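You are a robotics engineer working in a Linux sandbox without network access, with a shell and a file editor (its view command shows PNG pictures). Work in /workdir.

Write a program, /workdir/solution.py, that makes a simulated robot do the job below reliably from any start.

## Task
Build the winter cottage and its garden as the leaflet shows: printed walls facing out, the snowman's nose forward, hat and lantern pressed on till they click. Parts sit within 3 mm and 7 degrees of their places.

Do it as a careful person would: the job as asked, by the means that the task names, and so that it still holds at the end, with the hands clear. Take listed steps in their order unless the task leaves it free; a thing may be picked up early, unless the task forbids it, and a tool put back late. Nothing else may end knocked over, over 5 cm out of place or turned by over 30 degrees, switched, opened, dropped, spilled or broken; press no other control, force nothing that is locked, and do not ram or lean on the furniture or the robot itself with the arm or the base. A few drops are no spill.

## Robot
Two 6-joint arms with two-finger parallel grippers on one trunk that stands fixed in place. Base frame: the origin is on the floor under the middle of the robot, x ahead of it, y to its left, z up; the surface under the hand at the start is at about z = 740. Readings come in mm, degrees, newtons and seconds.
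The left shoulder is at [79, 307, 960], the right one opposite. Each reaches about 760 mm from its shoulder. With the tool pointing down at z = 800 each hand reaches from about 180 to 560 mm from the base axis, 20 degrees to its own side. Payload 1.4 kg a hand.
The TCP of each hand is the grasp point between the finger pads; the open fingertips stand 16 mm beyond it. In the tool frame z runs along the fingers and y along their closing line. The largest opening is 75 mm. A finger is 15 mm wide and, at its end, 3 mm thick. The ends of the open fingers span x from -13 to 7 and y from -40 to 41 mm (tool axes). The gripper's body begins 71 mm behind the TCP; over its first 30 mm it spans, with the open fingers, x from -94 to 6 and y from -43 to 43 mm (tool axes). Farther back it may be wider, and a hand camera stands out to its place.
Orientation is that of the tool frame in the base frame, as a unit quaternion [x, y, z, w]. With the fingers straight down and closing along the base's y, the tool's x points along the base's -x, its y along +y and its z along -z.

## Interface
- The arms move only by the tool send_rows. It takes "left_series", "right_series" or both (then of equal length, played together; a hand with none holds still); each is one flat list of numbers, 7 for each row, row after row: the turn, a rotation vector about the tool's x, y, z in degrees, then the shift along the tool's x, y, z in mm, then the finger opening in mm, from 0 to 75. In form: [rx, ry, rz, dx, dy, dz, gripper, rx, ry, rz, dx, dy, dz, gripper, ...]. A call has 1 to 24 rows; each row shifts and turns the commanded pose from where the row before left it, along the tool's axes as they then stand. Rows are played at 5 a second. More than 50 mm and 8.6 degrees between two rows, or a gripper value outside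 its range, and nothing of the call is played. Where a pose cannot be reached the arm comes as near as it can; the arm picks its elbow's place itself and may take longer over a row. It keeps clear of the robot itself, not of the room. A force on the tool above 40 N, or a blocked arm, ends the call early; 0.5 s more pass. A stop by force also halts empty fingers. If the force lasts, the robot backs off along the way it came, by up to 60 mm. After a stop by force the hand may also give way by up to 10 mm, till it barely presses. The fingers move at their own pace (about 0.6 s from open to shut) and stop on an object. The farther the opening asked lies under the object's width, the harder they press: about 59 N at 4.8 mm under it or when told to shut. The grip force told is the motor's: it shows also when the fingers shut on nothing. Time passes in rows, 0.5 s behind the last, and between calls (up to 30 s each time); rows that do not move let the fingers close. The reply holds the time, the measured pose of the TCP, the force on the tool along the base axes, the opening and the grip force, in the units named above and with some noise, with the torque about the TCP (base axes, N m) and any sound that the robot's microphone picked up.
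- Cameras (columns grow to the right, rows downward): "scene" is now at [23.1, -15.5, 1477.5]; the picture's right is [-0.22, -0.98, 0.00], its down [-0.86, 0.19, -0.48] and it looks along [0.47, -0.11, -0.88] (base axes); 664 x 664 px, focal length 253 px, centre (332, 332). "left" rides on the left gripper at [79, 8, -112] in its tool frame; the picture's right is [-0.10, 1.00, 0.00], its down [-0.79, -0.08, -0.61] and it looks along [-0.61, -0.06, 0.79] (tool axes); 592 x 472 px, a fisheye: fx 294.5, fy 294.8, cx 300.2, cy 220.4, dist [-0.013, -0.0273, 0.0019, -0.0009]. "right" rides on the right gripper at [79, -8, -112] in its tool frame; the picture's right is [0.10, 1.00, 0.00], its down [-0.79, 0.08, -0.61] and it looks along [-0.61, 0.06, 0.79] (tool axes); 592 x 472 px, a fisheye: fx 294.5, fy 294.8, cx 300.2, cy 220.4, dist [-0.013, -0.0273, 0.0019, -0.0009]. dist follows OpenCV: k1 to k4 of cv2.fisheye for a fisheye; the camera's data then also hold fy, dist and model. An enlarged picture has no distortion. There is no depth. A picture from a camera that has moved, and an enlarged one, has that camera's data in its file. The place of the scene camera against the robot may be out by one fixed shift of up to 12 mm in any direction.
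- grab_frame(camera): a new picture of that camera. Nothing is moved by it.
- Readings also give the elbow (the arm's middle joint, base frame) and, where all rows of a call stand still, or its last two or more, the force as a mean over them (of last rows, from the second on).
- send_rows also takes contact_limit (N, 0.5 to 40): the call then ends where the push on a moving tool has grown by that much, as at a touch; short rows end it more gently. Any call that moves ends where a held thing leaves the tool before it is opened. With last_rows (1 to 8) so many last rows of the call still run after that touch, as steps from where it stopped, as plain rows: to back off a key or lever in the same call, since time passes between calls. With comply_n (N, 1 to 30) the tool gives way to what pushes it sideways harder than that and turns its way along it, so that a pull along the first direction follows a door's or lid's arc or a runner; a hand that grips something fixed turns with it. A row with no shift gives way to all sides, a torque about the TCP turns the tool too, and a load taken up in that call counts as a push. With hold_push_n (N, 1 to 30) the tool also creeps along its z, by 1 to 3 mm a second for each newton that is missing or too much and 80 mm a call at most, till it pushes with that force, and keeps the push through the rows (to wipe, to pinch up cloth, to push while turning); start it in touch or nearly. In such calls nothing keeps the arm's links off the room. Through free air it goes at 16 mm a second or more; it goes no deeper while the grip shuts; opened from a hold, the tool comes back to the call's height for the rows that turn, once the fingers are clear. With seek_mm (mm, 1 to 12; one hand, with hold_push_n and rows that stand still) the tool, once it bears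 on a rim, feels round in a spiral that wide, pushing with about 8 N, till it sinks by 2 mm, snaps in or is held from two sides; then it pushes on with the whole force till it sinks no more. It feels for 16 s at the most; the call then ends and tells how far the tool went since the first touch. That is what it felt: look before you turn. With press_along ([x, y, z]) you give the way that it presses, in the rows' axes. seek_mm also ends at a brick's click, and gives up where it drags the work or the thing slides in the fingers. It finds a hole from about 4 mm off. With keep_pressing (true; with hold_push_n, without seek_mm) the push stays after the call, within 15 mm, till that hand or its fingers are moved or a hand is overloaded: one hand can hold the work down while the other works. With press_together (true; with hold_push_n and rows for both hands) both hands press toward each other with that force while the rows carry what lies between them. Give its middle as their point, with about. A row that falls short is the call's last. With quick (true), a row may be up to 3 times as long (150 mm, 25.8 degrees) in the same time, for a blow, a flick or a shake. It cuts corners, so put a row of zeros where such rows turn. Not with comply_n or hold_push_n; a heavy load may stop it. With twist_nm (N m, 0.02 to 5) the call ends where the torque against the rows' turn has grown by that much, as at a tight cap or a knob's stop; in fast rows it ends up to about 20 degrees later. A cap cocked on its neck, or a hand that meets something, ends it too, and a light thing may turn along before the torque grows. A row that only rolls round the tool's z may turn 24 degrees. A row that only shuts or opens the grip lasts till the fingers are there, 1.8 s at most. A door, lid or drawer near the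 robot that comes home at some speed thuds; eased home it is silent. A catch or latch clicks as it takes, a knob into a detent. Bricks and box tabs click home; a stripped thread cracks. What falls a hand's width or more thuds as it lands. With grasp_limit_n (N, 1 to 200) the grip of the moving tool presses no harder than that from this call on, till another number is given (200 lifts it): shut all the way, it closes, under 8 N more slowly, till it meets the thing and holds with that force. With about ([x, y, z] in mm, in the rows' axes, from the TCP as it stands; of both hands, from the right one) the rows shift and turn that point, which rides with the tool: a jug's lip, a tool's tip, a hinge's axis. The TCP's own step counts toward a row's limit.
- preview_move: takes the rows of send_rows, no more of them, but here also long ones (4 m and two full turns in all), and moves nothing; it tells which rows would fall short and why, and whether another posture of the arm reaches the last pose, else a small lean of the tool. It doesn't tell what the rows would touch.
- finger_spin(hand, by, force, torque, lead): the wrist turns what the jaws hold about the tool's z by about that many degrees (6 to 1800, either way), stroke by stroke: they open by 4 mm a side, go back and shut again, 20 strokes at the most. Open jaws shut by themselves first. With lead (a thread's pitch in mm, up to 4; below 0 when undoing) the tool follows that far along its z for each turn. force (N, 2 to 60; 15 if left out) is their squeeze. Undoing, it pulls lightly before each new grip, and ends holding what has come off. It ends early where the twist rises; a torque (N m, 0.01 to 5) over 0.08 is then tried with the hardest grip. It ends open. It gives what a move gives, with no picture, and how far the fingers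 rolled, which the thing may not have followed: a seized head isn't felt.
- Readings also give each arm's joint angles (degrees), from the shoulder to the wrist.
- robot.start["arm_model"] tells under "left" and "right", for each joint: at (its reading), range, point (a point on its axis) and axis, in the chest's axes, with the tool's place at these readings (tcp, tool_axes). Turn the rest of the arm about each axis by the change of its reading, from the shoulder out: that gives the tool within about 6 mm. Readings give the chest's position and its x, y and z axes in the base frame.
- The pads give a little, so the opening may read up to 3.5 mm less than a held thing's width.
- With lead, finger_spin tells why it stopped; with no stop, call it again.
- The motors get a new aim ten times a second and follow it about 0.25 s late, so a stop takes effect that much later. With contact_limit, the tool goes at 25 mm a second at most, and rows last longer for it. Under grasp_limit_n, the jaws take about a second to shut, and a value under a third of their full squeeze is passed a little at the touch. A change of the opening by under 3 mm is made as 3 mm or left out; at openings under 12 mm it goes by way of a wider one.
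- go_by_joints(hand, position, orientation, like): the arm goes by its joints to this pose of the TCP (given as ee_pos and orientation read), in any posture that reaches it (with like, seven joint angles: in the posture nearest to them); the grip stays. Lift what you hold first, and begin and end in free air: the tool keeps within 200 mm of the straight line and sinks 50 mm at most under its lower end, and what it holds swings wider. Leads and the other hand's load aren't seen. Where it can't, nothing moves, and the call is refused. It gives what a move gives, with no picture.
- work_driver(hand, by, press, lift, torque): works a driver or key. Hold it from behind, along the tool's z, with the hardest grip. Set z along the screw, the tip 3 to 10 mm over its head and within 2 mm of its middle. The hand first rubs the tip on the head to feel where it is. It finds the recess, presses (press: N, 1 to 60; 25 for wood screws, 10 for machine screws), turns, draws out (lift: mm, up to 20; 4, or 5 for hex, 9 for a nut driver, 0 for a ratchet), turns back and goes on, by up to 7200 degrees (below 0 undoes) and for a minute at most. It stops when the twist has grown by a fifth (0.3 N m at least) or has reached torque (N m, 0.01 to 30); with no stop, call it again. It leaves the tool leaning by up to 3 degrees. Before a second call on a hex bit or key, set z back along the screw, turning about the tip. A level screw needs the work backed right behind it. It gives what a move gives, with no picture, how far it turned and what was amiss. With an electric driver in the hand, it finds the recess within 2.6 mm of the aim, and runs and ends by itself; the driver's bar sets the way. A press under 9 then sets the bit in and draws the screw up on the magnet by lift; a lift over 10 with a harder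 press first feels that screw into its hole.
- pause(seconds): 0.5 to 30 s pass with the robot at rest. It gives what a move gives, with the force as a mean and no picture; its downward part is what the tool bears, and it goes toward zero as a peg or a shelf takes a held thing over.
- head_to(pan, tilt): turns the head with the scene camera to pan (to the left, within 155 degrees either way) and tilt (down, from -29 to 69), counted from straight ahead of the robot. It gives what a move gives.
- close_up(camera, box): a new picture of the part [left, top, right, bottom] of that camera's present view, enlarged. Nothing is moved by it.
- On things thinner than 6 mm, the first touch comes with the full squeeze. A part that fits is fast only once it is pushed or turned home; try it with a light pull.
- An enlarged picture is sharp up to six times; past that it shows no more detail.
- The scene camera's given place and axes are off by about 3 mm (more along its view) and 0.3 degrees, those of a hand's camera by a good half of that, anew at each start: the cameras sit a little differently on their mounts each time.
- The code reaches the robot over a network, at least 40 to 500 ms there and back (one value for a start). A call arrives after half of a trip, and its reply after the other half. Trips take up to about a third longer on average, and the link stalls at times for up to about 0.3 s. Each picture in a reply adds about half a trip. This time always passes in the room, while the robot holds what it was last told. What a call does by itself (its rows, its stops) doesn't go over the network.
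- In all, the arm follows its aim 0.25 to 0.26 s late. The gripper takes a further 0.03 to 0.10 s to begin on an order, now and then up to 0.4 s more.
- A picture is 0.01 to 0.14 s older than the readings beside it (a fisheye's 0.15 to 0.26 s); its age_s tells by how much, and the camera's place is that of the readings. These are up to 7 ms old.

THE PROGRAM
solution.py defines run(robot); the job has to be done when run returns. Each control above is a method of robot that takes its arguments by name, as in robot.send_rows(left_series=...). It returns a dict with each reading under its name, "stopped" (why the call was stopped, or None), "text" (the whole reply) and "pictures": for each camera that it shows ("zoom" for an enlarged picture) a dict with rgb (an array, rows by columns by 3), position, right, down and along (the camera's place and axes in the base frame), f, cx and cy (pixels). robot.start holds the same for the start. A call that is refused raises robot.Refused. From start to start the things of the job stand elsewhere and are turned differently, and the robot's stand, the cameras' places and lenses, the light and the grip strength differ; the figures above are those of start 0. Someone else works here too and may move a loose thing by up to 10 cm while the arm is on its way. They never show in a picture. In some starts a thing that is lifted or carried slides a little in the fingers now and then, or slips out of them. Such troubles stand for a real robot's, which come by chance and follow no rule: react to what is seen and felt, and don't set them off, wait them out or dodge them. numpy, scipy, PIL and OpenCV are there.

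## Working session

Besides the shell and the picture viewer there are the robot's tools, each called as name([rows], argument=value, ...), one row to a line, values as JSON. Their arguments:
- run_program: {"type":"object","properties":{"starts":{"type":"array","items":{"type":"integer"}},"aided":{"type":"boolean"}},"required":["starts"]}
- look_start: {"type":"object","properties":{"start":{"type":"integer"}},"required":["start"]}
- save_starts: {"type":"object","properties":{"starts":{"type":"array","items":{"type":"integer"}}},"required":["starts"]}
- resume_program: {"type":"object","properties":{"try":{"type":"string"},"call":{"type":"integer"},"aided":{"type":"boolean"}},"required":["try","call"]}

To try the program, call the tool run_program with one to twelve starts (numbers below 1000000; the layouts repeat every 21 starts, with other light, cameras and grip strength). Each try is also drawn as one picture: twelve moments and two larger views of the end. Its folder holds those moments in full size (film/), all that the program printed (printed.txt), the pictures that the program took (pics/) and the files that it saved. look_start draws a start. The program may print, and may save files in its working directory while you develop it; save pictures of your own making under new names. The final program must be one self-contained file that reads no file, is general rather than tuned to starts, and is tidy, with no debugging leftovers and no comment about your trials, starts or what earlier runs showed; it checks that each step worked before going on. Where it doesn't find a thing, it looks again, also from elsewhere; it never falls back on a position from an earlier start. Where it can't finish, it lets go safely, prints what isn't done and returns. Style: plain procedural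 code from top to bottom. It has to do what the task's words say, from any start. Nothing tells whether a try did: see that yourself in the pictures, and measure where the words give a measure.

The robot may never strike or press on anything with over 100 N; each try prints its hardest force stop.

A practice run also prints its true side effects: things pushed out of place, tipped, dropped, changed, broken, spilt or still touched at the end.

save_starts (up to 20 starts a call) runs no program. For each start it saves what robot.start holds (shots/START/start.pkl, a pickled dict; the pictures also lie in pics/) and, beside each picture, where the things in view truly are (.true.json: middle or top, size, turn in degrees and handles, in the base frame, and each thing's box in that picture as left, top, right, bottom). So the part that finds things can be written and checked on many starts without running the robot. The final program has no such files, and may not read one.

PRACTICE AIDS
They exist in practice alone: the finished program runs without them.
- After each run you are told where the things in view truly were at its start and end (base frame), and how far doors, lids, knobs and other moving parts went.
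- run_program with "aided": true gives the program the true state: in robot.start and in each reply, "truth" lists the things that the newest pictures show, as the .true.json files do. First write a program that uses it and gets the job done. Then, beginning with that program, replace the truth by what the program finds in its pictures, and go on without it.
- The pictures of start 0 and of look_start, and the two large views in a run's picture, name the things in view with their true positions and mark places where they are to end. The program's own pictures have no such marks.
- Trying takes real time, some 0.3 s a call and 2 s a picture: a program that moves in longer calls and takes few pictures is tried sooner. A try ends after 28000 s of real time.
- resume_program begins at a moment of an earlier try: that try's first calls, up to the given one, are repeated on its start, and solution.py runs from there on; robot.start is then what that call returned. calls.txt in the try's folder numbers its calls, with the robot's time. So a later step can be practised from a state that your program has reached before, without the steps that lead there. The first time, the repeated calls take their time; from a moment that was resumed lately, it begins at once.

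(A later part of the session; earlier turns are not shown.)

```bash
cd /workdir/dev; cat look.py
```

```text
# ---------------------------------------------------------------- looking

LOOSENESS = {"roof": ((1, 2.5), (1.5, 1.5, 2)), "snowman head": ((0.5, 0.5), (1, 1, 10))}  # mm and degrees, in its place


def zoom_box(lens, points, least):
    uv = project(lens, points)
    half = np.clip((uv.max(0) - uv.min(0)).max() / 2, least, 200)
    middle = np.clip((uv.max(0) + uv.min(0)) / 2, half, np.array(lens["rgb"].shape[1::-1]) - half)
    return [int(n) for n in np.hstack([middle - half, middle + half])]


def hand_view(cell, arm, points=None):
    """What a hand's camera sees: all of it, or enlarged round these points."""
    hand, T = arm["hand"], camera_pose(arm)
    if points is None:
        picture = cell["robot"].grab_frame(camera=hand)["pictures"][hand]
    else:
        box = zoom_box(dict(arm["lens"], T=T), points, 50)
        picture = cell["robot"].close_up(camera=hand, box=box)["pictures"]["zoom"]
    view = dict(make_view(picture), T=T)
    if "wood" in arm:
        view["wood"] = arm["wood"]
    return view


def hand_screens(cell, arm, with_load=True):
    T = tool_pose(arm)
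    screens = [(hand_shape(arm["hand"], arm["width"] + 0.5), T, 1.5), (PLATE, np.eye(4), 5)]
    if arm["holds"] and with_load:
        thing = cell["things"][arm["holds"]]
        screens.append((thing["form"], T @ thing["grip"], 2.0))
    return screens


def around(form, T, margin):
    """Points that span a shape with a margin."""
    low, high = form["corners"].min(0) - margin, form["corners"].max(0) + margin
    return apply(T, box(*np.stack([low, high], 1).ravel()))


def move_board(cell, name, T):
    """Gives a board a new place on the table, and with it all that stands in it."""
    T = pose(turn("z", heading(T)), (T[0, 3], T[1, 3], TABLE + BOARDS[name]))
    change = T @ inv(cell["things"][name]["T"])
    for other, thing in standing(cell).items():
        if other == name or thing["on"] == name:
            thing["T"] = T if other == name else change @ thing["T"]


def board_marks(cell, name, screens):
    """The edges that show where a board is: its own, and those of the parts that wait in the rack or the holder."""
    members = [other for other, thing in standing(cell).items() if other == name or name != "base" and thing["on"] == name]
    screens = screens_of(cell, members, 1.5) + screens
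    back = inv(cell["things"][name]["T"])
    members = [(cell["things"][other]["form"], back @ cell["things"][other]["T"]) for other in members]

    def marks(view, T):
        placed = [(form, T @ P, -0.2) for form, P in members]
        return np.vstack([visible_marks(form, P, view["T"][:3, 3], screens + placed[:k] + placed[k + 1:])
                          for k, (form, P, _) in enumerate(placed)])
    return marks


def sight_board(cell, arm, views, name, pivot, tries=3):
    """Finds a board in the hand's pictures, and shares what is amiss between the board and the arm's errors.

    The later tries allow for more: that the arm is known less well, and that the board has been shifted.
    """
    board, marks, known = cell["things"][name], board_marks(cell, name, hand_screens(cell, arm)), arm["doubt"]
    loose = np.diag((0.12 * ERRORS) ** 2)
    loose[PASSING, PASSING] = 0.28 ** 2 * np.eye(6)
    plans = [(0, 0.25, 0.05), (1, 0.25, 0.05)] if name == "base" else [(0, 1.2, 0.4), (0, 6, 2)]
    for loosened, shift, angle in (plans + [(1, 12, 3)])[:tries]:
        arm["doubt"], own = known + loosened * loose, spread((shift, shift, 0.15), (0.05, 0.05, angle))
        before = camera_doubt(arm, pivot) + own
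        found = fit(views, marks, board["T"], pivot, 2 * before)
        trace_board(name, found, arm, views, marks, pivot)
        if found["count"] < 12:
            arm["doubt"] = known
            return True
        if found["share"] > 0.55 - 0.07 * loosened and found["surprise"] < 3.2:
            break
    else:
        arm["doubt"] = known
        return False
    for last in (False, True):
        if last:
            found = fit(views, marks, board["T"], pivot, before, False)
        doubt = arm["doubt"]
        learn_errors(arm, pivot, own, found)
        arm["doubt"] = arm["doubt"] if last else doubt
        move_board(cell, name, shifted(board["T"], pivot, own @ np.linalg.solve(before, found["twist"])))
        for view in views:
            view["T"] = camera_pose(arm)
    return True


def sight_boards(cell, arm, view, pivot):
    """Takes the camera's bearings from the board that a picture shows best."""
    counts = {}
    for name in BOARDS:
        marks = board_marks(cell, name, hand_screens(cell, arm))(view, cell["things"][name]["T"])
        counts[name] = in_picture(view, project(view, marks[:, :3])).sum()
    name = max(counts, key=lambda name: counts[name] * (3 if name == "base" else 1))
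    if counts[name] > 70:
        sight_board(cell, arm, [view], name, pivot, 1)


def sight_thing(cell, arm, view, name, T, doubt):
    """Fits a standing thing to a hand's picture, starting at T."""
    form = cell["things"][name]["form"]
    screens = screens_of(cell, [name]) + hand_screens(cell, arm)
    found = fit_shape([view], form, T, doubt, screens)
    found["colour"] = colour_match(view, form, found["T"], screens)[0]
    trace(name, found, [view], form, found["T"], screens)
    return found


def sight_seated(cell, arm, name, on, place, rise):
    """Fits a part to its place in a board or on a pin; it may lean, and stand too high by about so many mm.

    Returns the fit, or None if the board itself isn't where it was thought.
    """
    thing = cell["things"][name]
    if not sight_board(cell, arm, [hand_view(cell, arm)], on if on in BOARDS else "base", pose_on(cell, on, place)[:3, 3]):
        return None
    T = pose_on(cell, on, place)
    shift, angles = LOOSENESS.get(thing["kind"], ((0.4, 0.3), (2, 0.5, 0.3)) if thing["kind"] in FLAT else ((0.5, 0.5), 1))
    swing = carried(np.eye(6), T[:3, 3], middle_of(thing, T))
    close = hand_view(cell, arm, around(thing["form"], T, 9))
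    turned = by_its_nose(close, T) if name == "snowman head" else None
    found = sight_thing(cell, arm, close, name, T if turned is None else turned,
                        swing @ spread(shift + (rise,), angles, T[:3, :3]) @ swing.T)
    found["shows"] = found["count"] >= 12 and (found["share"] > 0.38 or found["share"] > 0.2 and found["colour"] > 0.5)
    return found


def sight_loose(cell, arm, name):
    """Looks at a part that lies loose. Tells whether it is about as thought; if not, it is looked for nearby."""
    thing, wide = cell["things"][name], hand_view(cell, arm)
    form = thing["form"]
    sight_boards(cell, arm, wide, middle_of(thing))
    screens = screens_of(cell, [name]) + hand_screens(cell, arm)
    if covered(screens, wide["T"][:3, 3], apply(thing["T"], form["skin"][::5, :3])).mean() > 0.75:
        say("HIDDEN", name)
        return False
    T = match_near(wide, form, [match_near(wide, form, [thing["T"]], 9, screens)[1]], 2.4, screens)[1]
    spin = 0.1 if thing["kind"] in ROUND and abs(T[2, 2]) > 0.99 else 6
    close = hand_view(cell, arm, around(form, T, 9))
    doubt = spread((1, 1, 0.2), (0.3, 0.3, spin)) + 0.5 * camera_doubt(arm, middle_of(thing, T))
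    found = sight_thing(cell, arm, close, name, T, doubt)
    turned = by_its_nose(close, found["T"]) if name == "snowman head" and T[2, 2] > 0.99 else found["T"]
    if turned is not None and apart(thing, turned, found["T"])[2] > 5:
        found = sight_thing(cell, arm, close, name, turned, doubt)
    T, worth = found["T"], found["colour"] * (0.2 + found["share"])
    if found["share"] < 0.45 or worth < 0.3:
        score, other, on = max((find_part(cell, view, name, hand_screens(cell, arm)) for view in (close, wide)),
                               key=lambda entry: entry[0])
        say("other", name, "%.2f against %.2f" % (score, worth), None if other is None else apart(thing, T, other).round())
        if score > max(worth + 0.05, 0.2):
            _, shift, angle = apart(thing, T, other)
            if shift < 5 and angle < 12:
                T, worth = other, score
            elif shift < 135:
                thing.update(T=other, on=on, sure=False)
                return False
    if worth < 0.2 or found["share"] < 0.25:
        forget(thing)
        return False
    thing.update(T=T, haunts=[], sure=thing["sure"] or turned is not None)
    return thing["sure"]


def sight_part(cell, arm, name):
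    """Looks at a part from the hand over it and corrects its place. Tells whether it is about where it was thought."""
    thing = cell["things"][name]
    if thing["on"] is None:
        return sight_loose(cell, arm, name)
    board = thing["on"]
    found = sight_seated(cell, arm, name, board, inv(cell["things"][board]["T"]) @ thing["T"], 0.4)
    if found is None:
        find_board_again(cell, board)
    elif found["shows"]:
        thing.update(T=found["T"], unseen=0)
        return True
    else:
        thing["unseen"] += 1
        if thing["unseen"] % 3 == 0:
            forget(thing)
    return False


def sight_load(cell, arm, view, wary):
    """Fits the held part to a picture: where it was gripped, or else where it may have slid to."""
    thing, T = cell["things"][arm["holds"]], tool_pose(arm)
    screens = screens_of(cell) + hand_screens(cell, arm, False)
    pinch, start = apply(T, (0, 0, thing["pad"])), T @ thing["gripped"]
    askew = 1.5 if thing["kind"] in BALLS else 0.7
    spin = spread(0, (0, 0, 10 * (arm["holds"] == "snowman head")), start[:3, :3])
    fits = []
    for shift, angle in (((1, 0.6, 1), (askew, 1.5, askew)), ((4, 0.8, 4), (2 * askew, 8, 2 * askew))):
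        found = fit([view], lambda _, now: visible_marks(thing["form"], now, view["T"][:3, 3], screens),
                    start, pinch, spread(shift, angle, T[:3, :3]) + spin)
        trace("held " + arm["holds"], found, [view], thing["form"], found["T"], screens)
        fits.append(found)
        if found["share"] > max(0.55, 0.85 * thing["showed"]) and found["surprise"] < 3 and not wary:
            break
    slid = fits[-1]["share"] > fits[0]["share"] + (0.03 if wary else 0.2)
    if fits[slid]["share"] > 0.35:
        if slid != thing["slid"]:
            say("SLID", slid)
            thing.update(slid=slid, trim=np.zeros(3), touches=0)
        thing.update(grip=pose(None, thing["trim"]) @ inv(T) @ fits[slid]["T"], showed=fits[slid]["share"])


# ---------------------------------------------------------------- surveying and searching

def scene_views(cell):
    """The table as the head sees it with the arms out of the way: enlarged piece by piece, and whole."""
    park(cell)
    wide = make_view(cell["robot"].grab_frame(camera="scene")["pictures"]["scene"])
    tiles = []
    for x in (580, 310):
        for y in (260, -60, -380):
            box = zoom_box(wide, [(x, y, 750)], 0.25 * wide["f"])
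            tiles.append(make_view(cell["robot"].close_up(camera="scene", box=box)["pictures"]["zoom"]))
    views = mosaic(tiles), wide
    for view in views:
        view["T"] = cell["level"] @ view["T"]
    return views


def survey(cell):
    """Finds the boards, the leaflet and the loose parts. The base, level on the table, sets the frame for all."""
    cell.update(things={}, level=np.eye(4))
    view, wide = scene_views(cell)
    T = find_base(cell, view)
    if T is None:
        return False
    eye = view["T"][:3, 3]
    level = pose(turn("z", heading(T)), eye + (T[:3, 3] - eye) * (TABLE + BOARDS["base"] - eye[2]) / (T[2, 3] - eye[2]))
    cell["level"] = level @ inv(T)
    view["T"], wide["T"] = cell["level"] @ view["T"], cell["level"] @ wide["T"]
    add_thing(cell, "base", "base", level)
    if not (find_rack(cell, view) and find_holder(cell, view)):
        return False
    find_leaflet(cell, wide)
    for name in LOOSE:
        add_thing(cell, name, name, None)
        score, T, on = find_part(cell, view, name)
        say("survey", name, round(score, 2), on, None if T is None else T[:3, 3].round())
        if score > 0.2:
            usual = abs(T[2, 2] - np.cos(np.radians(RESTS[name][2][0][1]))) < 0.2
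            cell["things"][name].update(T=T, on=on, sure=score > 0.42 and usual and name != "snowman head")
    sides = np.hstack([apply(thing["T"], thing["form"]["corners"])[:, 1]
                       for name, thing in standing(cell).items() if thing["sure"] or name not in LOOSE])
    cell["band"] = sides.min() - 25, sides.max() + 25
    cell["front"] = find_front(view, cell["band"])
    return True


def viewpoints(cell, arm, point, distances, offsets=((0, 0),)):
    """Tool poses from which a hand's camera sees a point, with room under the hand, and their costs."""
    bearing = np.degrees(np.arctan2(point[1] - 300 * SIDE[arm["hand"]], point[0] - 60))
    poses = np.array([pose(R, point - far * R @ (-0.3, 0, 0.95) + turn("z", bearing) @ (ahead, aside, 0))
                      for spin in range(-120, 121, 30) for lean in (-15, 0, 15, 30) for roll in (-25, 0, 25)
                      for R in [turn("z", bearing + spin) @ turn("y", -lean) @ turn("x", roll) @ DOWN]
                      for far in distances for ahead, aside in offsets])
    return poses, pose_costs(arm, lifted(poses, -25), 75, room_maps(cell)) + strain(arm, lifted(poses, 10))


def calibrate(cell, arm):
    """Looks at the base from several postures, to learn how the arm's links stand off their motors."""
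    base, used = cell["things"]["base"]["T"][:3, 3], np.zeros((0, 6))
    offsets = [(ahead, aside) for ahead in (-110, -40, 40) for aside in (-70, 70)]
    park(cell, arm)
    for k in range(5):
        poses, costs = viewpoints(cell, arm, base + (0, 0, 10), (140, 190), offsets)
        joints = inverse(arm["hand"], poses) / (15, 15, 20, 20, 20, 45)
        worth = -costs if k == 0 else np.linalg.norm(joints[:, None] - used, axis=2).min(1) - 0.25 * costs
        used = np.vstack([used, joints[worth.argmax()]])
        travel(cell, arm, poses[worth.argmax()], 75)
        view = hand_view(cell, arm)
        if sight_board(cell, arm, [view], "base", base) and "wood" not in arm:
            arm["wood"] = wood_colour(view)


def look_at(cell, points, distances, eyes):
    """Takes a hand to where its camera sees these points best, away from the places in eyes. Returns the arm or None."""
    screens, choices = screens_of(cell, (), -0.3), []
    for arm in cell["arms"].values():
        poses, costs = viewpoints(cell, arm, points.mean(0), distances)
        for k in np.argsort(costs)[:120:2]:
            eye = (poses[k] @ arm["seat"])[:3, 3]
            unseen = covered(screens, eye, points) | at_trunk(np.linspace(points, eye, 20, axis=1), 3, True)
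            again = sum(np.exp(-(np.linalg.norm(eye - other) / 90) ** 2) for other in eyes)
            way = np.linalg.norm(eye - points.mean(0)) / 60 + np.linalg.norm(eye - camera_pose(arm)[:3, 3]) / 400
            choices.append((0.4 * costs[k] + 12 * unseen.mean() + 8 * again + way, arm, poses[k]))
    cost, arm, T = min(choices, key=lambda choice: choice[0])
    if not np.isfinite(cost):
        return None
    park(cell, arm)
    eyes.append((T @ arm["seat"])[:3, 3])
    return arm if travel(cell, arm, T, 75) else None


def look_at_part(cell, name, eyes):
    thing = cell["things"][name]
    marks = thing["form"]["marks"][:, :3]
    return look_at(cell, apply(thing["T"], marks[::1 + len(marks) // 60]), (70, 110, 160), eyes)


def confirm(cell, name):
    """Looks at a part from close by, and again where it then seems to be. Tells whether its place is known."""
    thing, eyes = cell["things"][name], []
    for _ in range(4):
        arm = None if thing["T"] is None else look_at_part(cell, name, eyes)
        if arm and sight_part(cell, arm, name):
            side = middle_of(thing)[1]
            cell["band"] = min(cell["band"][0], side - 45), max(cell["band"][1], side + 45)
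            return True
    if thing["T"] is not None:
        forget(thing)
    return False


def search(cell, name):
    """Looks for a part: where it may have stuck, from the head, then by the hands from place to place."""
    thing = cell["things"][name]
    while thing["haunts"]:
        on, place = thing["haunts"].pop()
        thing.update(T=pose_on(cell, on, place), on=on if on in BOARDS else "base", unseen=1)
        if confirm(cell, name):
            return True
    last = (cell["front"], 0, TABLE) if thing["last"] is None else middle_of(thing, thing["last"]) * (1, 1, 0) + (0, 0, TABLE)
    places = grid(cell["front"] + 10, 700, cell["band"][0] + 70, cell["band"][1], 170, TABLE).reshape(-1, 3)
    for place in [None, last] + sorted(places, key=lambda p: np.linalg.norm((p - last) * (2, 1, 1))):
        if place is None:
            view, screens = scene_views(cell)[0], []
        else:
            arm = look_at(cell, ring(55, TABLE + 25, 12, place[:2]), (130, 180), [])
            if arm is None:
                continue
            view, screens = hand_view(cell, arm), hand_screens(cell, arm)
            sight_boards(cell, arm, view, np.array(place))
        score, T, on = find_part(cell, view, name, screens)
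        say("search", name, place, round(score, 2), T if T is None else T[:3, 3], on)
        if score > 0.16:
            thing.update(T=T, on=on, sure=False)
            if confirm(cell, name):
                return True
    return False


def find_board_again(cell, name):
    """Looks from the head for a board that isn't where it was thought."""
    view, T = scene_views(cell)[0], cell["things"][name]["T"]
    marks = board_marks(cell, name, [])
    fits = [fit([view], marks, pose(None, shift) @ T, T[:3, 3] + shift, spread((22, 22, 0.3), (0.1, 0.1, 9)))
            for shift in grid(-90, 90, -90, 90, 45).reshape(-1, 3)]
    T = max(fits, key=lambda found: found["share"])["T"]
    found = fit([view], marks, T, T[:3, 3], spread((3, 3, 0.3), (0.1, 0.1, 1.5)))
    say("search", name, round(found["share"], 2), (found["T"] - cell["things"][name]["T"])[:3, 3])
    if found["share"] > 0.5:
        move_board(cell, name, found["T"])
```

```bash
cd /workdir/dev; cat act.py
```

```text
# ---------------------------------------------------------------- taking and setting down

DEPTHS = {"tea light": RECESS_DEPTH, "roof": 6, "snowman head": 24, "hat": 7, "lantern": 5.5}  # how far each goes in
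CLICKED = ("hat", "lantern")
PINNED = ("snowman head",) + CLICKED
GUESSES = [(0, 0), (0, 0), (0.9, 0), (-0.9, 0), (0, 0.8), (0, -0.8), (0, 0), (1.7, 0), (-1.7, 0), (0.8, 0.8),
           (-0.8, -0.8), (0.8, -0.8), (-0.8, 0.8), (0, 0)]
HOVER = 4.0


def load_of(cell, arm):
    return cell["things"][arm["holds"]]


def load_pose(cell, arm):
    return tool_pose(arm) @ load_of(cell, arm)["grip"]


def still_holds(cell, arm):
    """Whether the fingers are as far apart as the part is wide; if not, the part counts as lost."""
    if arm["holds"] and arm["width"] < max(0.8, 0.6 * load_of(cell, arm)["width"] - 1.5):
        say("LOST", arm["holds"], arm["width"])
        load_of(cell, arm).update(last=load_pose(cell, arm), T=None, on=None)
        arm["holds"] = None
    return arm["holds"] is not None


def roomy_opening(cell, arm, name, tool, width, least):
    """How far the fingers can be opened round a part of this width, with the tool at this pose."""
    maps, openings = room_maps(cell, [name]), np.minimum(width + np.arange(least, 18, 3), 75)
    costs = [pose_costs(arm, tool[None], opening, maps, 2)[0] - 0.1 * opening for opening in openings]
    return float(openings[np.argmin(costs)])


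def over_part(cell, arm, thing, tool, gap, least):
    """The tool's pose, lifted till the fingertips clear a part by the gap."""
    top = apply(thing["T"], thing["form"]["corners"])[:, 2].max()
    return off_trunk(cell, arm, lifted(tool, max(top + gap - apply(tool, (0, 0, 16))[2], least)))


def lined_up(kind, grip, planned, pad):
    """A part's pose in the hand once the pads have lined it up; planned is the tool's pose in the part's axes."""
    pinch = np.array([0, 0, pad])
    if kind not in BALLS:
        grip = shifted(grip, pinch, np.hstack([0, 0, 0, np.cross(grip[:3, :3] @ planned[:3, 1], (0, 1, 0))]))
    return pose(None, (0, -apply(grip @ planned, pinch)[1], 0)) @ grip


def grasp(cell, name, arm, tool):
    """Looks at a part from above and grips it. Tells whether the hand then holds it."""
    thing, before = cell["things"][name], cell["things"][name]["T"]
    planned = inv(before) @ tool
    _, pad, width, squeeze = hold_of(thing["kind"], planned)
    arm["opening"] = opening = roomy_opening(cell, arm, name, tool, width, 11)
    park(cell, arm)
    if not travel(cell, arm, over_part(cell, arm, thing, tool, 10, 35)) or not sight_part(cell, arm, name):
        if thing["T"] is not None and (thing["on"] or apart(thing, before, thing["T"])[1] < 5):
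            thing["failed takes"].append((arm["hand"], tool))
        return False
    tool = thing["T"] @ planned
    if not np.isfinite(pose_costs(arm, tool[None], opening - 4, room_maps(cell, [name]), 3)[0]):
        say("NO ROOM", name)
        thing["failed takes"].append((arm["hand"], tool))
        return False
    start = tool_pose(arm)
    high = start[2, 3] - tool[2, 3]
    over = off_trunk(cell, arm, lifted(tool, high - 6))
    follow(cell, arm, np.vstack([between(start, over, eased(0)), between(over, tool, eased(high / 14))]))
    within, limit = (1.8, 5) if thing["kind"] in FLAT + ("roof",) else (1.3, 4)
    if inch(cell, arm, tool, (0, 0, pad), within, per_degree=0.5) < limit:
        got = set_fingers(cell, arm, 0, grasp_limit_n=squeeze)
        say("gripped", name, got, DEV["last"][arm["hand"] + "_grip_force"])
        if max(0.8, width - 6) < got < width + 3.5:
            grip = lined_up(thing["kind"], inv(tool_pose(arm)) @ thing["T"], planned, pad)
            haunts = [(thing["on"], inv(cell["things"][thing["on"]]["T"]) @ thing["T"])] if thing["on"] else []
            thing.update(grip=grip, gripped=grip, pad=pad, width=width, trim=np.zeros(3), touches=0, showed=0, slid=False,
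                         haunts=haunts, on=arm["hand"])
            arm["holds"] = name
            return True
        set_fingers(cell, arm, opening)
    say("MISSED", name)
    thing["failed takes"].append((arm["hand"], tool))
    glide(cell, arm, off_trunk(cell, arm, lifted(tool_pose(arm), high)), 10)
    return False


def take(cell, name, arm, tool):
    """Grips a part and lifts it. Tells whether the hand then holds it."""
    if grasp(cell, name, arm, tool):
        glide(cell, arm, off_trunk(cell, arm, lifted(tool_pose(arm), 18)), 6)
    return still_holds(cell, arm)


def nearest_likeness(cell, arm, on, place):
    """A place, turned to where the hand can best set its load down, and the cost of that."""
    thing = load_of(cell, arm)
    places = place @ likenesses(thing["kind"])
    tools = pose_on(cell, on, places) @ inv(thing["grip"])
    maps, opening = room_maps(cell), min(thing["width"] + 7, 75)
    costs = np.min([pose_costs(arm, tools, opening, maps), 15 + pose_costs(arm, tools, opening - 3, maps, 3),
                    50 + strain(arm, tools, 3)], 0)
    return places[costs.argmin()], costs.min()


def clear_rise(cell, form, goal):
    """How far over its goal a part is clear of everything."""
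    points = apply(goal, form["skin"][:, :3])
    return (height_at(widened(height_map(cell), 4), points) - points[:, 2]).max()


def learn_touch(cell, arm, high):
    """The held part has landed so many mm too early: it lies lower in the hand, mostly along the line of sight."""
    thing, ray = load_of(cell, arm), load_pose(cell, arm)[:3, 3] - camera_pose(arm)[:3, 3]
    way = 1.7 * ray * ray[2] / (ray @ ray) + (0, 0, 0.16)
    thing["touches"] += 1
    step = -high * tool_pose(arm)[:3, :3].T @ way / (thing["touches"] * way[2] + 0.36)
    thing.update(trim=thing["trim"] + step, grip=pose(None, step) @ thing["grip"])
    say("touch %.1f trim" % high, thing["trim"].round(1))


def look_at_both(cell, arm, on, place, closely=True, wary=False):
    """Finds a place against the camera and, closely, the held part in the hand. Returns the place's pose, or None."""
    thing, goal = load_of(cell, arm), pose_on(cell, on, place)
    views = [hand_view(cell, arm)]
    if closely:
        views.append(hand_view(cell, arm, np.vstack([around(thing["form"], T, 4) for T in (goal, load_pose(cell, arm))])))
    if on is None:
        sight_boards(cell, arm, views[0], goal[:3, 3])
    elif not sight_board(cell, arm, views, on if on in BOARDS else "base", goal[:3, 3]):
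        return None
    elif closely and on not in BOARDS:
        found = sight_thing(cell, arm, views[1], on, cell["things"][on]["T"], spread((0.4, 0.4, 0.1), (0.1, 0.1, 0.01)))
        cell["things"][on]["T"] = found["T"]
    if closely:
        sight_load(cell, arm, dict(views[1], T=camera_pose(arm)), wary)
    return pose_on(cell, on, place)


def goal_axes(cell, arm, goal):
    """The pose of the part's leading end at its goal, with y along the fingers' closing line and z up."""
    thing = load_of(cell, arm)
    across = (goal @ inv(thing["grip"]))[:3, 1] * (1, 1, 0)
    if thing["kind"] in FLAT:
        across = goal[:3, 1] * np.copysign(1, across @ goal[:3, 1] + 0.3)
    across /= np.linalg.norm(across)
    end = (0, 0, -PEG_DEPTH if thing["kind"] in FLAT else 0)
    return pose(np.stack([np.cross(across, (0, 0, 1)), across, (0, 0, 1)], 1), apply(goal, end))


def off_goal(cell, arm, goal):
    """How far the held part's leading end is from its goal: along, across, up."""
    axes = goal_axes(cell, arm, goal)
    return (inv(axes) @ load_pose(cell, arm) @ inv(goal) @ axes)[:3, 3]


def tool_for(cell, arm, goal, row):
    """The tool's pose, and the part's leading end in its axes, for a row.

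    A row tells that end's place (along, across and up from its goal), and may add the part's tilt and roll.
    """
    axes, row = goal_axes(cell, arm, goal), np.hstack([row, 0, 0])
    tool = inv(axes) @ goal @ inv(load_of(cell, arm)["grip"])
    return axes @ pose(turn("y", row[3]) @ turn("x", row[4]), row[:3]) @ tool, inv(tool)[:3, 3]


def steer(cell, arm, goal, *stops):
    """Moves the held part from stop to stop: (row, steps to take, push in N by then). Returns where it then is."""
    poses, pushes = [tool_pose(arm)], [np.zeros(3)]
    for row, count, push in stops:
        T, spot = tool_for(cell, arm, goal, row)
        poses += list(between(poses[-1], T, np.arange(1, count + 1) / count, spot))
        pushes += list(np.linspace(pushes[-1], push, count + 1)[1:])
    follow(cell, arm, poses[1:], np.array(pushes[1:]) @ goal_axes(cell, arm, goal)[:3, :3].T, spot)
    off = off_goal(cell, arm, goal)
    say("steer to", np.round(stops[-1][0], 1), "off", off.round(1), DEV["last"][arm["hand"] + "_contact_force"], arm["width"])
    return off


def hover(cell, arm, goal, row):
    """Glides to where the shoulder alone will lower the held part to this row."""
    T, spot = tool_for(cell, arm, goal, row)
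    glide(cell, arm, stand(arm) @ forward(arm["hand"], on_arc(arm, joints_for(arm, T), spot, HOVER)), 6)


def dip(cell, arm, goal, row, within):
    """Lines the hovering part up over this row, and lowers it till it lands or is a little past it.

    Returns where it then is, or None if the arm doesn't get it there.
    """
    T, spot = tool_for(cell, arm, goal, row)
    if inch(cell, arm, T, spot, within, HOVER, 0.35 if load_of(cell, arm)["kind"] in FLAT else 0.16) > 6:
        say("NO DIP")
        return None
    q, high = link_angles(arm), off_goal(cell, arm, goal)[2] - row[2] + 2
    play(cell, arm, [on_arc(arm, q, spot, -high * share) for share in (0.2, 0.45, 0.7, 1)],
         np.outer((0, 0, 0, 0.7), (0, 0, -1)), spot)
    say("dip to", np.round(row, 1), "off", off_goal(cell, arm, goal).round(1))
    return off_goal(cell, arm, goal)


def pass_gables(cell, arm, goal):
    """Lowers a side wall between the gables, one corner first. Tells whether it got between them."""
    for attempt, s in enumerate(slants(cell, arm, goal, [(-3 * s, 0, 60, 6 * s) for s in (1, -1)])[:, 3].tolist() * 3):
        s, back = np.sign(s), 3 + attempt // 2
        hover(cell, arm, goal, (-back * s, 0, 65, 6 * s))
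        if dip(cell, arm, goal, (-back * s, 0, 65, 6 * s), 1.0) is None:
            continue
        off = steer(cell, arm, goal, ((-back * s, 0, 60, 6 * s), 2, (0, 0, 0)), ((0.3 * s, 0, 60, 6 * s), 3, (0.3 * s, 0, 0)),
                    ((0.6 * s, 0, 53, 3.5 * s), 4, (0.3 * s, 0, 0)), ((0, 0, 47, 1.5 * s), 2, (0, 0, -0.5)))
        if off[2] < 52:
            steer(cell, arm, goal, ((0, 0, 22), 5, (0, 0, 0)))
            return True
        steer(cell, arm, goal, ((off[0], off[1], 70, 3 * s), 4, (0, 0, 0)))
    return False


def slants(cell, arm, goal, rows):
    """Those of these rows that leave the hand most room, the best first."""
    tools = np.array([tool_for(cell, arm, goal, row)[0] for row in rows])
    costs = pose_costs(arm, tools, arm["width"], room_maps(cell), 2)
    order = np.argsort(costs, kind="stable")
    return np.array(rows, float)[order[costs[order] <= costs.min() + 4]]


def first_touch(cell, arm, goal, attempt):
    """The row at which a part is to touch: upright over its goal, or aslant and beside it, to be slid in."""
    kind = load_of(cell, arm)["kind"]
    depth = DEPTHS.get(kind, PEG_DEPTH)
    if kind in FLAT:
        tilt, back = (2, 1.2) if kind == "side wall" else (4, 2.5)
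        rows = [(-back * s, -2.2 * side, depth + 0.13 + 0.35 * tilt, tilt * s, -5 * side)
                for s, side in ((1, 1), (-1, -1), (-1, 1), (1, -1))]
    elif kind in PINNED or kind == "roof" or attempt % 3 == 0:
        return np.hstack([GUESSES[attempt if kind in PINNED else attempt // 3], depth, 0, 0])
    else:
        roll = 3.5 if kind == "tea light" else 5
        rows = [(0, -2 * side, depth + 0.9, 0, -roll * side) for side in (1, -1)]
    rows = slants(cell, arm, goal, rows)
    return rows[attempt % len(rows)]


def slide_in(cell, arm, goal, row, depth):
    """Slides a part that stands aslant beside its slot or hole across till it hooks in, then rights it."""
    along, across, rim, tilt, roll = row
    s, side = np.sign(tilt), -np.sign(across)
    return steer(cell, arm, goal, ((along, 1.5 * side, rim - 2, tilt, roll), 5, (0, 2.2 * side, -1.2)),
                 ((along, 0.3 * side, rim - 3.5, tilt, roll), 2, (0, 0.7 * side, -1.5)),
                 ((s, 0, rim - 3.5, tilt, roll / 2), 3, (1.5 * s, 0, -1.2)),
                 ((s, 0, depth - 5), 3, (s, 0, -1.2)), ((0, 0, depth - 6), 2, (0, 0, -1.5)))


def seat(cell, arm, goal, off):
    """Lowers a part that has gone in to the bottom, with a wiggle where it sticks. Returns its height then."""
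    while off[2] > 9:
        before, off = off[2], steer(cell, arm, goal, ((0, 0, off[2] - 7), 3, (0, 0, -0.5)))
        if off[2] > before - 2:
            break
    off = steer(cell, arm, goal, ((off[0] / 2, off[1] / 2, -2), 3, (0, 0, -2)), ((off[0] / 2, off[1] / 2, -2), 1, (0, 0, -3)))
    if off[2] > 1.5 and arm["holds"] not in CLICKED:
        ways = [(1, 0), (0, 1), (-1, 0), (0, -1), (0.5, 0), (0, 0)]
        off = steer(cell, arm, goal, *[((x, y, -2, x, y), 2, (1.5 * x, 1.5 * y, -3.5)) for x, y in ways])
    return off[2]


def press_home(cell, arm, goal):
    """Presses the held part straight down till it clicks; harder only if it stays in line. Tells whether it clicked."""
    for force, astray in ((12, 4.5), (18, 3.5), (25, 3.5)):
        x, y, z = off_goal(cell, arm, goal)
        if arm["snapped"] or np.hypot(x, y) > astray or z < -3.5:
            break
        steer(cell, arm, goal, *[((x / 2, y / 2, -1), count, (0, 0, -push)) for count, push in ((7, force), (2, force), (4, 1))])
    return arm["snapped"]


def try_fit(cell, arm, goal, row, depth, first):
    """Sets the hovering part down at this row and feels whether it goes in. Returns where it then is, or None."""
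    off = dip(cell, arm, goal, row, 1.0 if row[4] else 0.5)
    if off is None:
        return None
    if not row[4]:
        off = steer(cell, arm, goal, ((off[0], off[1], depth - 6), 3, (0, 0, -1)))
        if depth - 2.6 < off[2] < depth + 4:
            learn_touch(cell, arm, off[2] - depth + 0.4)
        return off
    learn_touch(cell, arm, np.clip(off[2] - row[2], -2.5, 4))
    if first and abs(off[2] - row[2]) > 1.5:
        hover(cell, arm, goal, row)
        dip(cell, arm, goal, row, 1.0)
    return slide_in(cell, arm, goal, row, depth)


def insert(cell, arm, on, place):
    """Works the held part into a slot or hole, or onto a pin. Tells whether it went in."""
    kind, goal = load_of(cell, arm)["kind"], pose_on(cell, on, place)
    depth = DEPTHS.get(kind, PEG_DEPTH)
    if kind == "side wall" and clear_rise(cell, cell["forms"][kind], goal) > 40 and not pass_gables(cell, arm, goal):
        return False
    arm["snapped"], troubles = False, 0
    for attempt in range(len(GUESSES) if kind in PINNED else 8):
        row = first_touch(cell, arm, goal, attempt)
        hover(cell, arm, goal, row)
        goal = look_at_both(cell, arm, on, place, attempt > 0 or kind in PINNED, attempt > 2 and attempt % 2)
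        if goal is None or not still_holds(cell, arm):
            return False
        off = try_fit(cell, arm, goal, row, depth, attempt == 0)
        if off is None or np.hypot(*off[:2]) > 8:
            troubles += 1
        elif off[2] < depth - 2.6:
            high = seat(cell, arm, goal, off)
            if press_home(cell, arm, goal) if kind in CLICKED else high < min(3, 0.45 * depth):
                say("IN", arm["holds"], "attempt", attempt, "high %.1f" % off_goal(cell, arm, goal)[2])
                return True
            troubles += 2 * (kind in CLICKED)
        off = off_goal(cell, arm, goal)
        steer(cell, arm, goal, ((off[0], off[1], depth + 6), 2 + int(abs(depth + 6 - off[2]) / 4), (0, 0, 0)))
        if not still_holds(cell, arm) or troubles > 2:
            break
    return False


def let_go(cell, arm, on, place):
    """Opens the fingers round the part, which now stands in this place, and lifts them clear of it."""
    name, thing = arm["holds"], load_of(cell, arm)
    play(cell, arm, [link_angles(arm)] * 2, np.outer((1, 0), (0, 0, -1)))
    set_fingers(cell, arm, roomy_opening(cell, arm, name, tool_pose(arm), thing["width"], 8))
    thing.update(T=pose_on(cell, on, place), on=on if on in BOARDS or on is None else "base", haunts=[])
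    thing["failed takes"], thing["not at"], arm["holds"] = [], [], None
    glide(cell, arm, over_part(cell, arm, thing, tool_pose(arm), 8, 25), 12)


def put(cell, arm, on, place):
    """Carries the held part to a place on a board, a pin or the table, and leaves it there. Tells whether it did."""
    thing = load_of(cell, arm)
    place = nearest_likeness(cell, arm, on, place)[0]
    goal = pose_on(cell, on, place)
    there = travel(cell, arm, lifted(goal, clear_rise(cell, thing["form"], goal) + 11) @ inv(thing["grip"]))
    thing["haunts"] += [(on, place)] if on else []
    if not still_holds(cell, arm):
        return False
    done = there and look_at_both(cell, arm, on, place) is not None and (on is None or insert(cell, arm, on, place))
    if done and on is None:
        hover(cell, arm, goal, (0, 0, 1))
        steer(cell, arm, goal, ((0, 0, -2), 4, (0, 0, -0.5)))
    if not still_holds(cell, arm):
        return False
    if done:
        let_go(cell, arm, on, place)
    else:
        say("GAVE UP", arm["holds"])
        at_goal = np.linalg.norm((goal - pose_on(cell, *STEPS[arm["holds"]]))[:3, 3]) < 3
        thing["failed puts" if at_goal else "failed stops"].append((arm["hand"], goal @ inv(thing["grip"])))
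    return done


def set_aside(cell, arm):
    """Puts the held part down wherever the hand can."""
    name, thing, maps = arm["holds"], load_of(cell, arm), room_maps(cell)
    stops = stopovers(cell, name, maps)
    costs = [nearest_likeness(cell, arm, on, place)[1] + 4 * (place[2, 2] < 0.99) for on, place in stops]
    for k in np.argsort(costs)[:5]:
        if arm["holds"] and costs[k] < 50:
            put(cell, arm, *stops[k])
    if arm["holds"]:
        say("DUMP", name)
        T = at_rest(thing["form"], load_pose(cell, arm)[:3, :3], TABLE + 1)
        T[:2, 3] = (free_spots(cell, name, maps, 1) or [middle_of(thing)])[0][:2]
        travel(cell, arm, lifted(T, max(0, clear_rise(cell, thing["form"], T))) @ inv(thing["grip"]))
        let_go(cell, arm, None, T)
        thing.update(last=T, T=None)
```

```bash
cd /workdir/dev; cat find.py survey.py
```

```text
# ---------------------------------------------------------------- finding things by their colours

COLOURS = {  # log of red and of blue over green, and of brightness, against the table's wood; then their spreads
    "black": (-0.12, 0.23, -1.15, 0.09, 0.13, 0.6), "blue": (-0.4, 0.39, -0.45, 0.12, 0.11, 0.45),
    "gold": (0.04, -0.35, -0.29, 0.06, 0.11, 0.35), "green": (-0.38, -0.03, -0.72, 0.11, 0.11, 0.45),
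    "hole": (-0.06, 0.12, -0.8, 0.12, 0.16, 0.5), "orange": (0.35, -0.45, -0.2, 0.2, 0.2, 0.45),
    "purple": (0.35, 0.71, -0.53, 0.12, 0.15, 0.45),
    "red": (0.75, 0.2, -0.8, 0.22, 0.2, 0.6), "snow": (-0.18, 0.29, 0.62, 0.06, 0.07, 0.18),
    "teal": (-0.64, 0.24, -0.47, 0.14, 0.1, 0.45), "white": (-0.12, 0.2, 0.15, 0.08, 0.09, 0.55),
    "wood": (0, 0, -0.1, 0.06, 0.07, 0.4), "yellow": (0.07, -0.62, -0.2, 0.09, 0.2, 0.55)}
AREA = (150, 780, -580, 440)


def grid(x0, x1, y0, y1, step, z=0.0):
    x, y = np.meshgrid(np.arange(x0, x1 + 0.01, step), np.arange(y0, y1 + 0.01, step), indexing="ij")
    return np.stack([x, y, np.full(x.shape, float(z))], -1)


def wood_colour(view):
    uv = project(view, grid(220, 700, -480, 260, 5, TABLE))
    rgb = sample(view["rgb"], uv)[in_picture(view, uv)]
    wood = (rgb[:, 0] > 1.25 * rgb[:, 2]) & (rgb[:, 1] > 1.1 * rgb[:, 2]) & (rgb[:, 0] > rgb[:, 1]) & (rgb[:, 1] > 40)
    return np.median(rgb[wood], 0) if wood.sum() > 10 else np.array([148.0, 120, 88])


def likeness(view, points, materials):
    """How much the picture looks like the material at each point (0 to 1); points has two leading axes."""
    if "wood" not in view:
        view["wood"] = wood_colour(view)
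    uv = project(view, points)
    tone = np.log((sample(view["rgb"], uv) + 10) / (view["wood"] + 10))
    hue = np.stack([tone[..., 0] - tone[..., 1], tone[..., 2] - tone[..., 1], tone.mean(-1)], -1)
    colour = np.array([COLOURS[m] for m in materials])
    return in_picture(view, uv) / (1 + (((hue - colour[:, :3]) / colour[:, 3:]) ** 2).sum(-1) ** 2 / 16)


def colour_match(view, form, T, screens=(), shifts=np.zeros((1, 3))):
    """For each shift of the pose: how far the shape shows its colours, and how far they end at its outline."""
    rng = np.random.default_rng(0)
    eye = view["T"][:3, 3]
    local = apply(inv(T), eye)
    way = local - form["skin"][:, :3]
    way /= np.linalg.norm(way, axis=1, keepdims=True)
    facing = (way * form["skin"][:, 3:]).sum(1)
    picked = np.nonzero((form["materials"] != "") & (facing > rng.uniform(0.1, 0.9, len(facing))))[0]
    picked = np.hstack([rng.permutation(picked[form["materials"][picked] == material])[:200]
                        for material in np.unique(form["materials"])])
    picked = picked[~hidden(form["solids"], local, form["skin"][picked, :3], -0.4)]
    inner, way, materials = form["skin"][picked, :3], way[picked], form["materials"][picked]
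    aside = np.cross(way, rng.standard_normal(way.shape))
    rim = 2.5 + 0.06 * form["radius"]
    outer = inner + 2 * rim * aside / np.linalg.norm(aside, axis=1, keepdims=True)
    beside = ~hidden(form["solids"], local, outer - 300 * way, 0.5 * rim)
    inner, outer = apply(T, inner), apply(T, outer)
    seen = ~covered(screens, eye, inner) & in_picture(view, project(view, inner))
    if seen.sum() < max(6, 0.3 * len(seen)):
        return np.zeros(len(shifts))
    beside = rng.permutation(np.nonzero(beside & seen & ~covered(screens, eye, outer))[0])[:70]
    score, total = 0, 0
    for material in np.unique(materials[seen]):
        own = np.nonzero(seen & (materials == material))[0]
        weight = len(own) ** 0.3
        score = score + weight * likeness(view, inner[own[:60]] + shifts[:, None], [material]).mean(1)
        total += weight
    spill = likeness(view, outer[beside] + shifts[:, None], materials[beside]).mean(1) if len(beside) else 0.3
    return score / total * (1 - spill) * (0.6 + 0.4 * seen.mean())


def colour_spots(view, material, size, height, screens, count):
    """The places where a blob of this material and size shows best. height(points) is its level, or 0 to skip."""
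    step = max(2.0, size / 5)
    points = grid(*AREA, step)
    points[..., 2] = height(points)
    image = np.where(points[..., 2] > 0, likeness(view, points, [material]), 0).astype(np.float32)
    image = cv2.GaussianBlur(image, (0, 0), 0.3 * size / step) - 0.6 * cv2.GaussianBlur(image, (0, 0), size / step)
    peak = (image >= cv2.dilate(image, np.ones((2 * int(0.5 * size / step) + 1,) * 2))) & (image > 0.04)
    spots = points[peak][np.argsort(-image[peak])[:300]]
    return spots[~covered(screens, view["T"][:3, 3], spots)][:count]


def match_near(view, form, poses, reach, screens):
    """The best of these poses, each shifted by up to reach mm: (score, pose)."""
    shifts = grid(-reach, reach, -reach, reach, reach / 3).reshape(-1, 3)
    found = []
    for T in poses:
        scores = colour_match(view, form, T, screens, shifts)
        found.append((scores.max(), pose(None, shifts[scores.argmax()]) @ T))
    return max(found, key=lambda entry: entry[0])


def onto_spot(view, form, material, T, spot):
    """The pose T, shifted level till its patches of this material lie in the line of sight to the spot."""
    rows = form["skin"][form["materials"] == material]
    ray = spot - view["T"][:3, 3]
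    weights = np.maximum(-rows[:, 3:] @ T[:3, :3].T @ ray, 1e-3)
    middle = apply(T, np.average(rows[:, :3], 0, weights))
    return pose(None, spot + ray * (middle[2] - spot[2]) / ray[2] - middle) @ T


def fit_shape(views, form, T, cov, screens=(), search=True):
    return fit(views, lambda view, now: visible_marks(form, now, view["T"][:3, 3], screens), T,
               apply(T, form["centre"]), cov, search)


def heading(T):
    return np.degrees(np.arctan2(T[1, 0], T[0, 0]))


def find_board(view, form, material, size, anchor, z, yaws):
    """Finds a board, with what stands in it, by a blob of a material that lies at the anchor."""
    found = [(0.0, None)]
    for spot in colour_spots(view, material, size, lambda _: z + anchor[2], (), 5):
        poses = [pose(turn("z", yaw), spot) @ pose(None, -np.array(anchor, float)) for yaw in yaws]
        score, T = match_near(view, form, poses, 0.5 * size, ())
        found.append(match_near(view, form, [T @ pose(turn("z", a)) for a in (-6, -3, 0, 3, 6)], 0.15 * size, ()))
    return max(found, key=lambda entry: entry[0])


# ---------------------------------------------------------------- what stands where

BOARDS = {"base": 18, "rack": 16, "holder": 12}
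HOLDER_DEPTH = 7
RESTS = {  # the telling colour, the size of its blob, and the ways a part may rest: its turn about x and about y
    "tea light": ("white", 36, [(0, 0), (0, 90), (0, 135)]),
    "roof": ("purple", 90, [(0, 0), (90, 0), (0, 135)]),
    "green tree": ("green", 34, [(0, 0), (0, 99)]), "teal tree": ("teal", 30, [(0, 0), (0, 99)]),
    "gold tree": ("gold", 24, [(0, 0), (0, 102)]),
    "snowman body": ("red", 14, [(0, 0), (0, 77)]), "lamp post": ("black", 18, [(0, 0), (0, 92)]),
    "lantern": ("yellow", 14, [(0, 83), (0, 0)]),
    "snowman head": ("white", 22, [(0, 0), (0, 180), (0, 90), (-90, 0)]),
    "hat": ("black", 18, [(0, 0), (0, 180), (0, 106)]),
    "gate post": ("red", 20, [(0, 90), (0, 0)]), "fence": ("white", 40, [(90, 0), (-90, 0)]),
    "side wall": ("blue", 55, [(-90, 0)]), "door gable": ("blue", 70, [(-90, 0)]),
    "window gable": ("blue", 70, [(-90, 0)])}
LOOSE = ("roof", "green tree", "teal tree", "snowman body", "tea light", "gold tree", "snowman head", "lamp post",
         "lantern", "hat")
WALLS = ("side wall", "door gable", "window gable")
BALLS = ("snowman head", "snowman body")
ROUND = ("tea light", "green tree", "teal tree", "gold tree", "snowman body", "lamp post", "lantern", "hat")


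def add_thing(cell, name, kind, T, on=None):
    cell["things"][name] = {"kind": kind, "form": cell["forms"][kind], "T": T, "on": on, "home": T, "last": T, "done": False,
                            "failed takes": [], "failed puts": [], "failed stops": [], "haunts": [], "not at": [],
                            "unseen": 0, "sure": False}


def standing(cell, but=()):
    """The things whose place is known and that no hand holds."""
    return {name: thing for name, thing in cell["things"].items()
            if name not in but and thing["T"] is not None and thing["on"] not in SIDE}


def screens_of(cell, but=(), margin=1.0):
    return [(thing["form"], thing["T"], -0.2 if name in BOARDS else margin)
            for name, thing in standing(cell, but).items()]


def ground(cell, points):
    """The height of the table or board under each point."""
    z = np.full(np.shape(points)[:-1], TABLE)
    for name, thing in standing(cell).items():
        if name in BOARDS:
            local = np.abs(apply(inv(thing["T"]), points)[..., :2])
            z = np.where((local < thing["form"]["corners"].max(0)[:2]).all(-1), thing["T"][2, 3], z)
    return z


def at_rest(form, R, z):
    return pose(R, (0, 0, z - (form["corners"] @ R[2]).min()))


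def on_table(cell, view, spot, size, screens):
    """Whether a spot lies on the base or amid this table's wood, rather than on the leaflet or at a neighbour's."""
    if ground(cell, spot) > TABLE:
        return True
    around = ring(min(0.6 * size + 12, 50), spot[2], 36, spot[:2])
    around = around[~covered(screens, view["T"][:3, 3], around) & in_picture(view, project(view, around))]
    return size > 50 or len(around) > 8 and np.mean(likeness(view, around[None], ["wood"]) > 0.3) > 0.5


def middle_of(thing, T=None):
    return apply(thing["T"] if T is None else T, thing["form"]["centre"])


def trust(thing, T):
    """A factor that falls with each close look that didn't find the part about there."""
    return 0.55 ** sum(np.linalg.norm((middle_of(thing, T) - place)[:2]) < 14 for place in thing["not at"])


def forget(thing):
    """Notes that a part isn't where it was thought."""
    thing["not at"].append(middle_of(thing))
    thing.update(last=thing["T"], T=None, on=None)


def find_part(cell, view, name, screens=()):
    """Looks for a part all over a view: (score, pose, what it stands in)."""
    thing = cell["things"][name]
    form, (material, size, rests) = thing["form"], RESTS[thing["kind"]]
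    screens = list(screens) + screens_of(cell, [name], 2.0)
    turns = [turn("x", a) @ turn("y", b) for a, b in rests]
    patch = form["skin"][form["materials"] == material, :3].mean(0)
    level = apply(at_rest(form, turns[0], 0), patch)[2]
    snow = TABLE + BOARDS["base"] if material == "white" else np.inf
    spots = colour_spots(view, material, size, lambda p: (ground(cell, p) + level) * (ground(cell, p) < snow), screens, 30)
    reach = max(size, form["radius"])
    found = []
    for spot in [spot for spot in spots if on_table(cell, view, spot, size, screens)][:4 + len(thing["not at"])]:
        for R in turns:
            yaws = [0] if thing["kind"] in ROUND and abs(R[2, 2]) > 0.99 else range(0, 360, 20)
            start = at_rest(form, R, spot[2] - level)
            poses = [onto_spot(view, form, material, pose(turn("z", yaw)) @ start, spot) for yaw in yaws]
            score, T = match_near(view, form, poses, 0.25 * reach, screens)
            poses = [shifted(T, apply(T, form["centre"]), np.radians([0, 0, 0, 0, 0, a])) for a in (0, -7, 7)]
            score, T = match_near(view, form, poses[:len(yaws)], 0.08 * reach, screens)
            T[2, 3] += ground(cell, apply(T, form["centre"])) + level - spot[2]
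            found.append((score, T, None, (1.0 if R is turns[0] else 0.75) * (1.0 if spot[2] - level < TABLE + 1 else 0.6)))
    if thing["kind"] in HOLES:
        for x, y in HOLDER_HOLES:
            T = cell["things"]["holder"]["T"] @ pose(None, (x, y, -HOLDER_DEPTH))
            found.append(match_near(view, form, [T], 1.5, screens) + ("holder", 1.2))
    judged = [(0.0, None, None)]
    for score, T, on, habit in sorted(found, key=lambda entry: -entry[0] * entry[3] * trust(thing, entry[1]))[:5]:
        if score > max(0.15, judged[0][0]):
            tilt = 0.2 if abs(T[2, 2]) > 0.99 else 2
            edges = fit_shape([view], form, T, spread((1.5, 1.5, 0.3), (tilt, tilt, 6)), screens)
            score = colour_match(view, form, edges["T"], screens)[0] * (0.2 + edges["share"]) * habit * trust(thing, T)
            judged = sorted(judged + [(score, edges["T"], on)], key=lambda entry: -entry[0])
    return judged[0]


def by_its_nose(view, T):
    """An upright head at T, turned to where the picture shows its nose; None if the nose doesn't show."""
    poses = T @ np.array([pose(turn("z", angle)) for angle in range(0, 360, 3)])
    orange = likeness(view, placed(poses, np.array([(0, -r, 8.3) for r in (12, 13, 14, 15)])), ["orange"]).mean(1)
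    orange = gaussian_filter1d(orange, 1.2, mode="wrap")
    say("nose %.2f median %.2f turn %d" % (orange.max(), np.median(orange), 3 * orange.argmax()))
    return poses[orange.argmax()] if orange.max() > np.median(orange) + 0.25 else None


def find_base(cell, view):
    form = cell["forms"]["base"]
    score, T = find_board(view, form, "snow", 150, (0, 0, 0), TABLE + BOARDS["base"], range(0, 360, 10))
    if T is None:
        return None
    fits = [fit_shape([view], form, T @ pose(turn("z", a)), spread(8, (0.3, 0.3, 3))) for a in (0, 180)]
    best = fit_shape([view], form, max(fits, key=lambda f: f["share"])["T"], spread(8, (0.3, 0.3, 1)), search=False)
    return best["T"] if best["share"] > 0.5 else None


def find_rack(cell, view):
    """Finds the rack, and tells the walls in it apart by their prints."""
    forms = cell["forms"]
    kinds = ["side wall", "side wall", "door gable", "window gable"] + ["fence"] * 4
    slots = [pose(None, (x, y, 0)) for x, y in RACK_SLOTS]
    filled = joined([(forms["rack"], np.eye(4))] + [(forms[kind], T) for kind, T in zip(kinds, slots)])
    score, T = find_board(view, filled, "blue", 100, (-52, 10, 35), TABLE + BOARDS["rack"], range(-140, -39, 10))
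    if T is None:
        return False
    T = fit_shape([view], filled, T, spread((5, 5, 0.3), (0.2, 0.2, 2)))["T"]
    add_thing(cell, "rack", "rack", T)
    for i, slot in enumerate(slots):
        if i < 4:
            screens = screens_of(cell)
            kinds[i] = max(WALLS, key=lambda kind: colour_match(view, forms[kind], T @ slot, screens)[0]
                           + 0.25 * (kind == kinds[i]))
        number = " %d" % kinds[:i + 1].count(kinds[i]) if kinds[i] in ("side wall", "fence") else ""
        add_thing(cell, kinds[i] + number, kinds[i], T @ slot, "rack")
    return all(name in cell["things"] for name in ("door gable", "window gable", "side wall 2"))


def find_holder(cell, view):
    forms = cell["forms"]
    holes = [pose(None, (x, y, -HOLDER_DEPTH)) for x, y in HOLDER_POSTS]
    filled = joined([(forms["holder"], np.eye(4))] + [(forms["gate post"], T) for T in holes])
    anchor = HOLDER_POSTS[0] + (18,)
    score, T = find_board(view, filled, "red", 20, anchor, TABLE + BOARDS["holder"], range(-170, -9, 8))
    if T is not None:
        T = fit_shape([view], filled, T, spread((2, 2, 0.3), (0.2, 0.2, 2.5)))["T"]
        add_thing(cell, "holder", "holder", T)
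        for i, hole in enumerate(holes):
            add_thing(cell, "gate post %d" % (i + 1), "gate post", T @ hole, "holder")
    return T is not None


def find_front(view, band):
    """How far ahead the table begins."""
    points = grid(150, 450, *band, 5, TABLE)
    wood = cv2.erode((likeness(view, points, ["wood"]) > 0.3).astype(np.uint8), np.ones((3, 3)))
    return np.percentile(points[wood.argmax(0), 0, 0], 75)


def find_leaflet(cell, view):
    form, screens = cell["forms"]["leaflet"], screens_of(cell)
    back = apply(cell["things"]["base"]["T"], cell["forms"]["base"]["corners"])[:, 0].max()
    fits = [fit_shape([view], form, pose(turn("z", -93), (back + x, y, TABLE)), spread((25, 30, 0.5), (0.5, 0.5, 6)), screens)
            for x in (50, 120) for y in (-160, -90, -20, 50)]
    T = max(fits, key=lambda found: found["share"])["T"]
    add_thing(cell, "leaflet", "leaflet", fit_shape([view], form, T, spread((8, 8, 0.5), (0.5, 0.5, 2)), screens)["T"])
```

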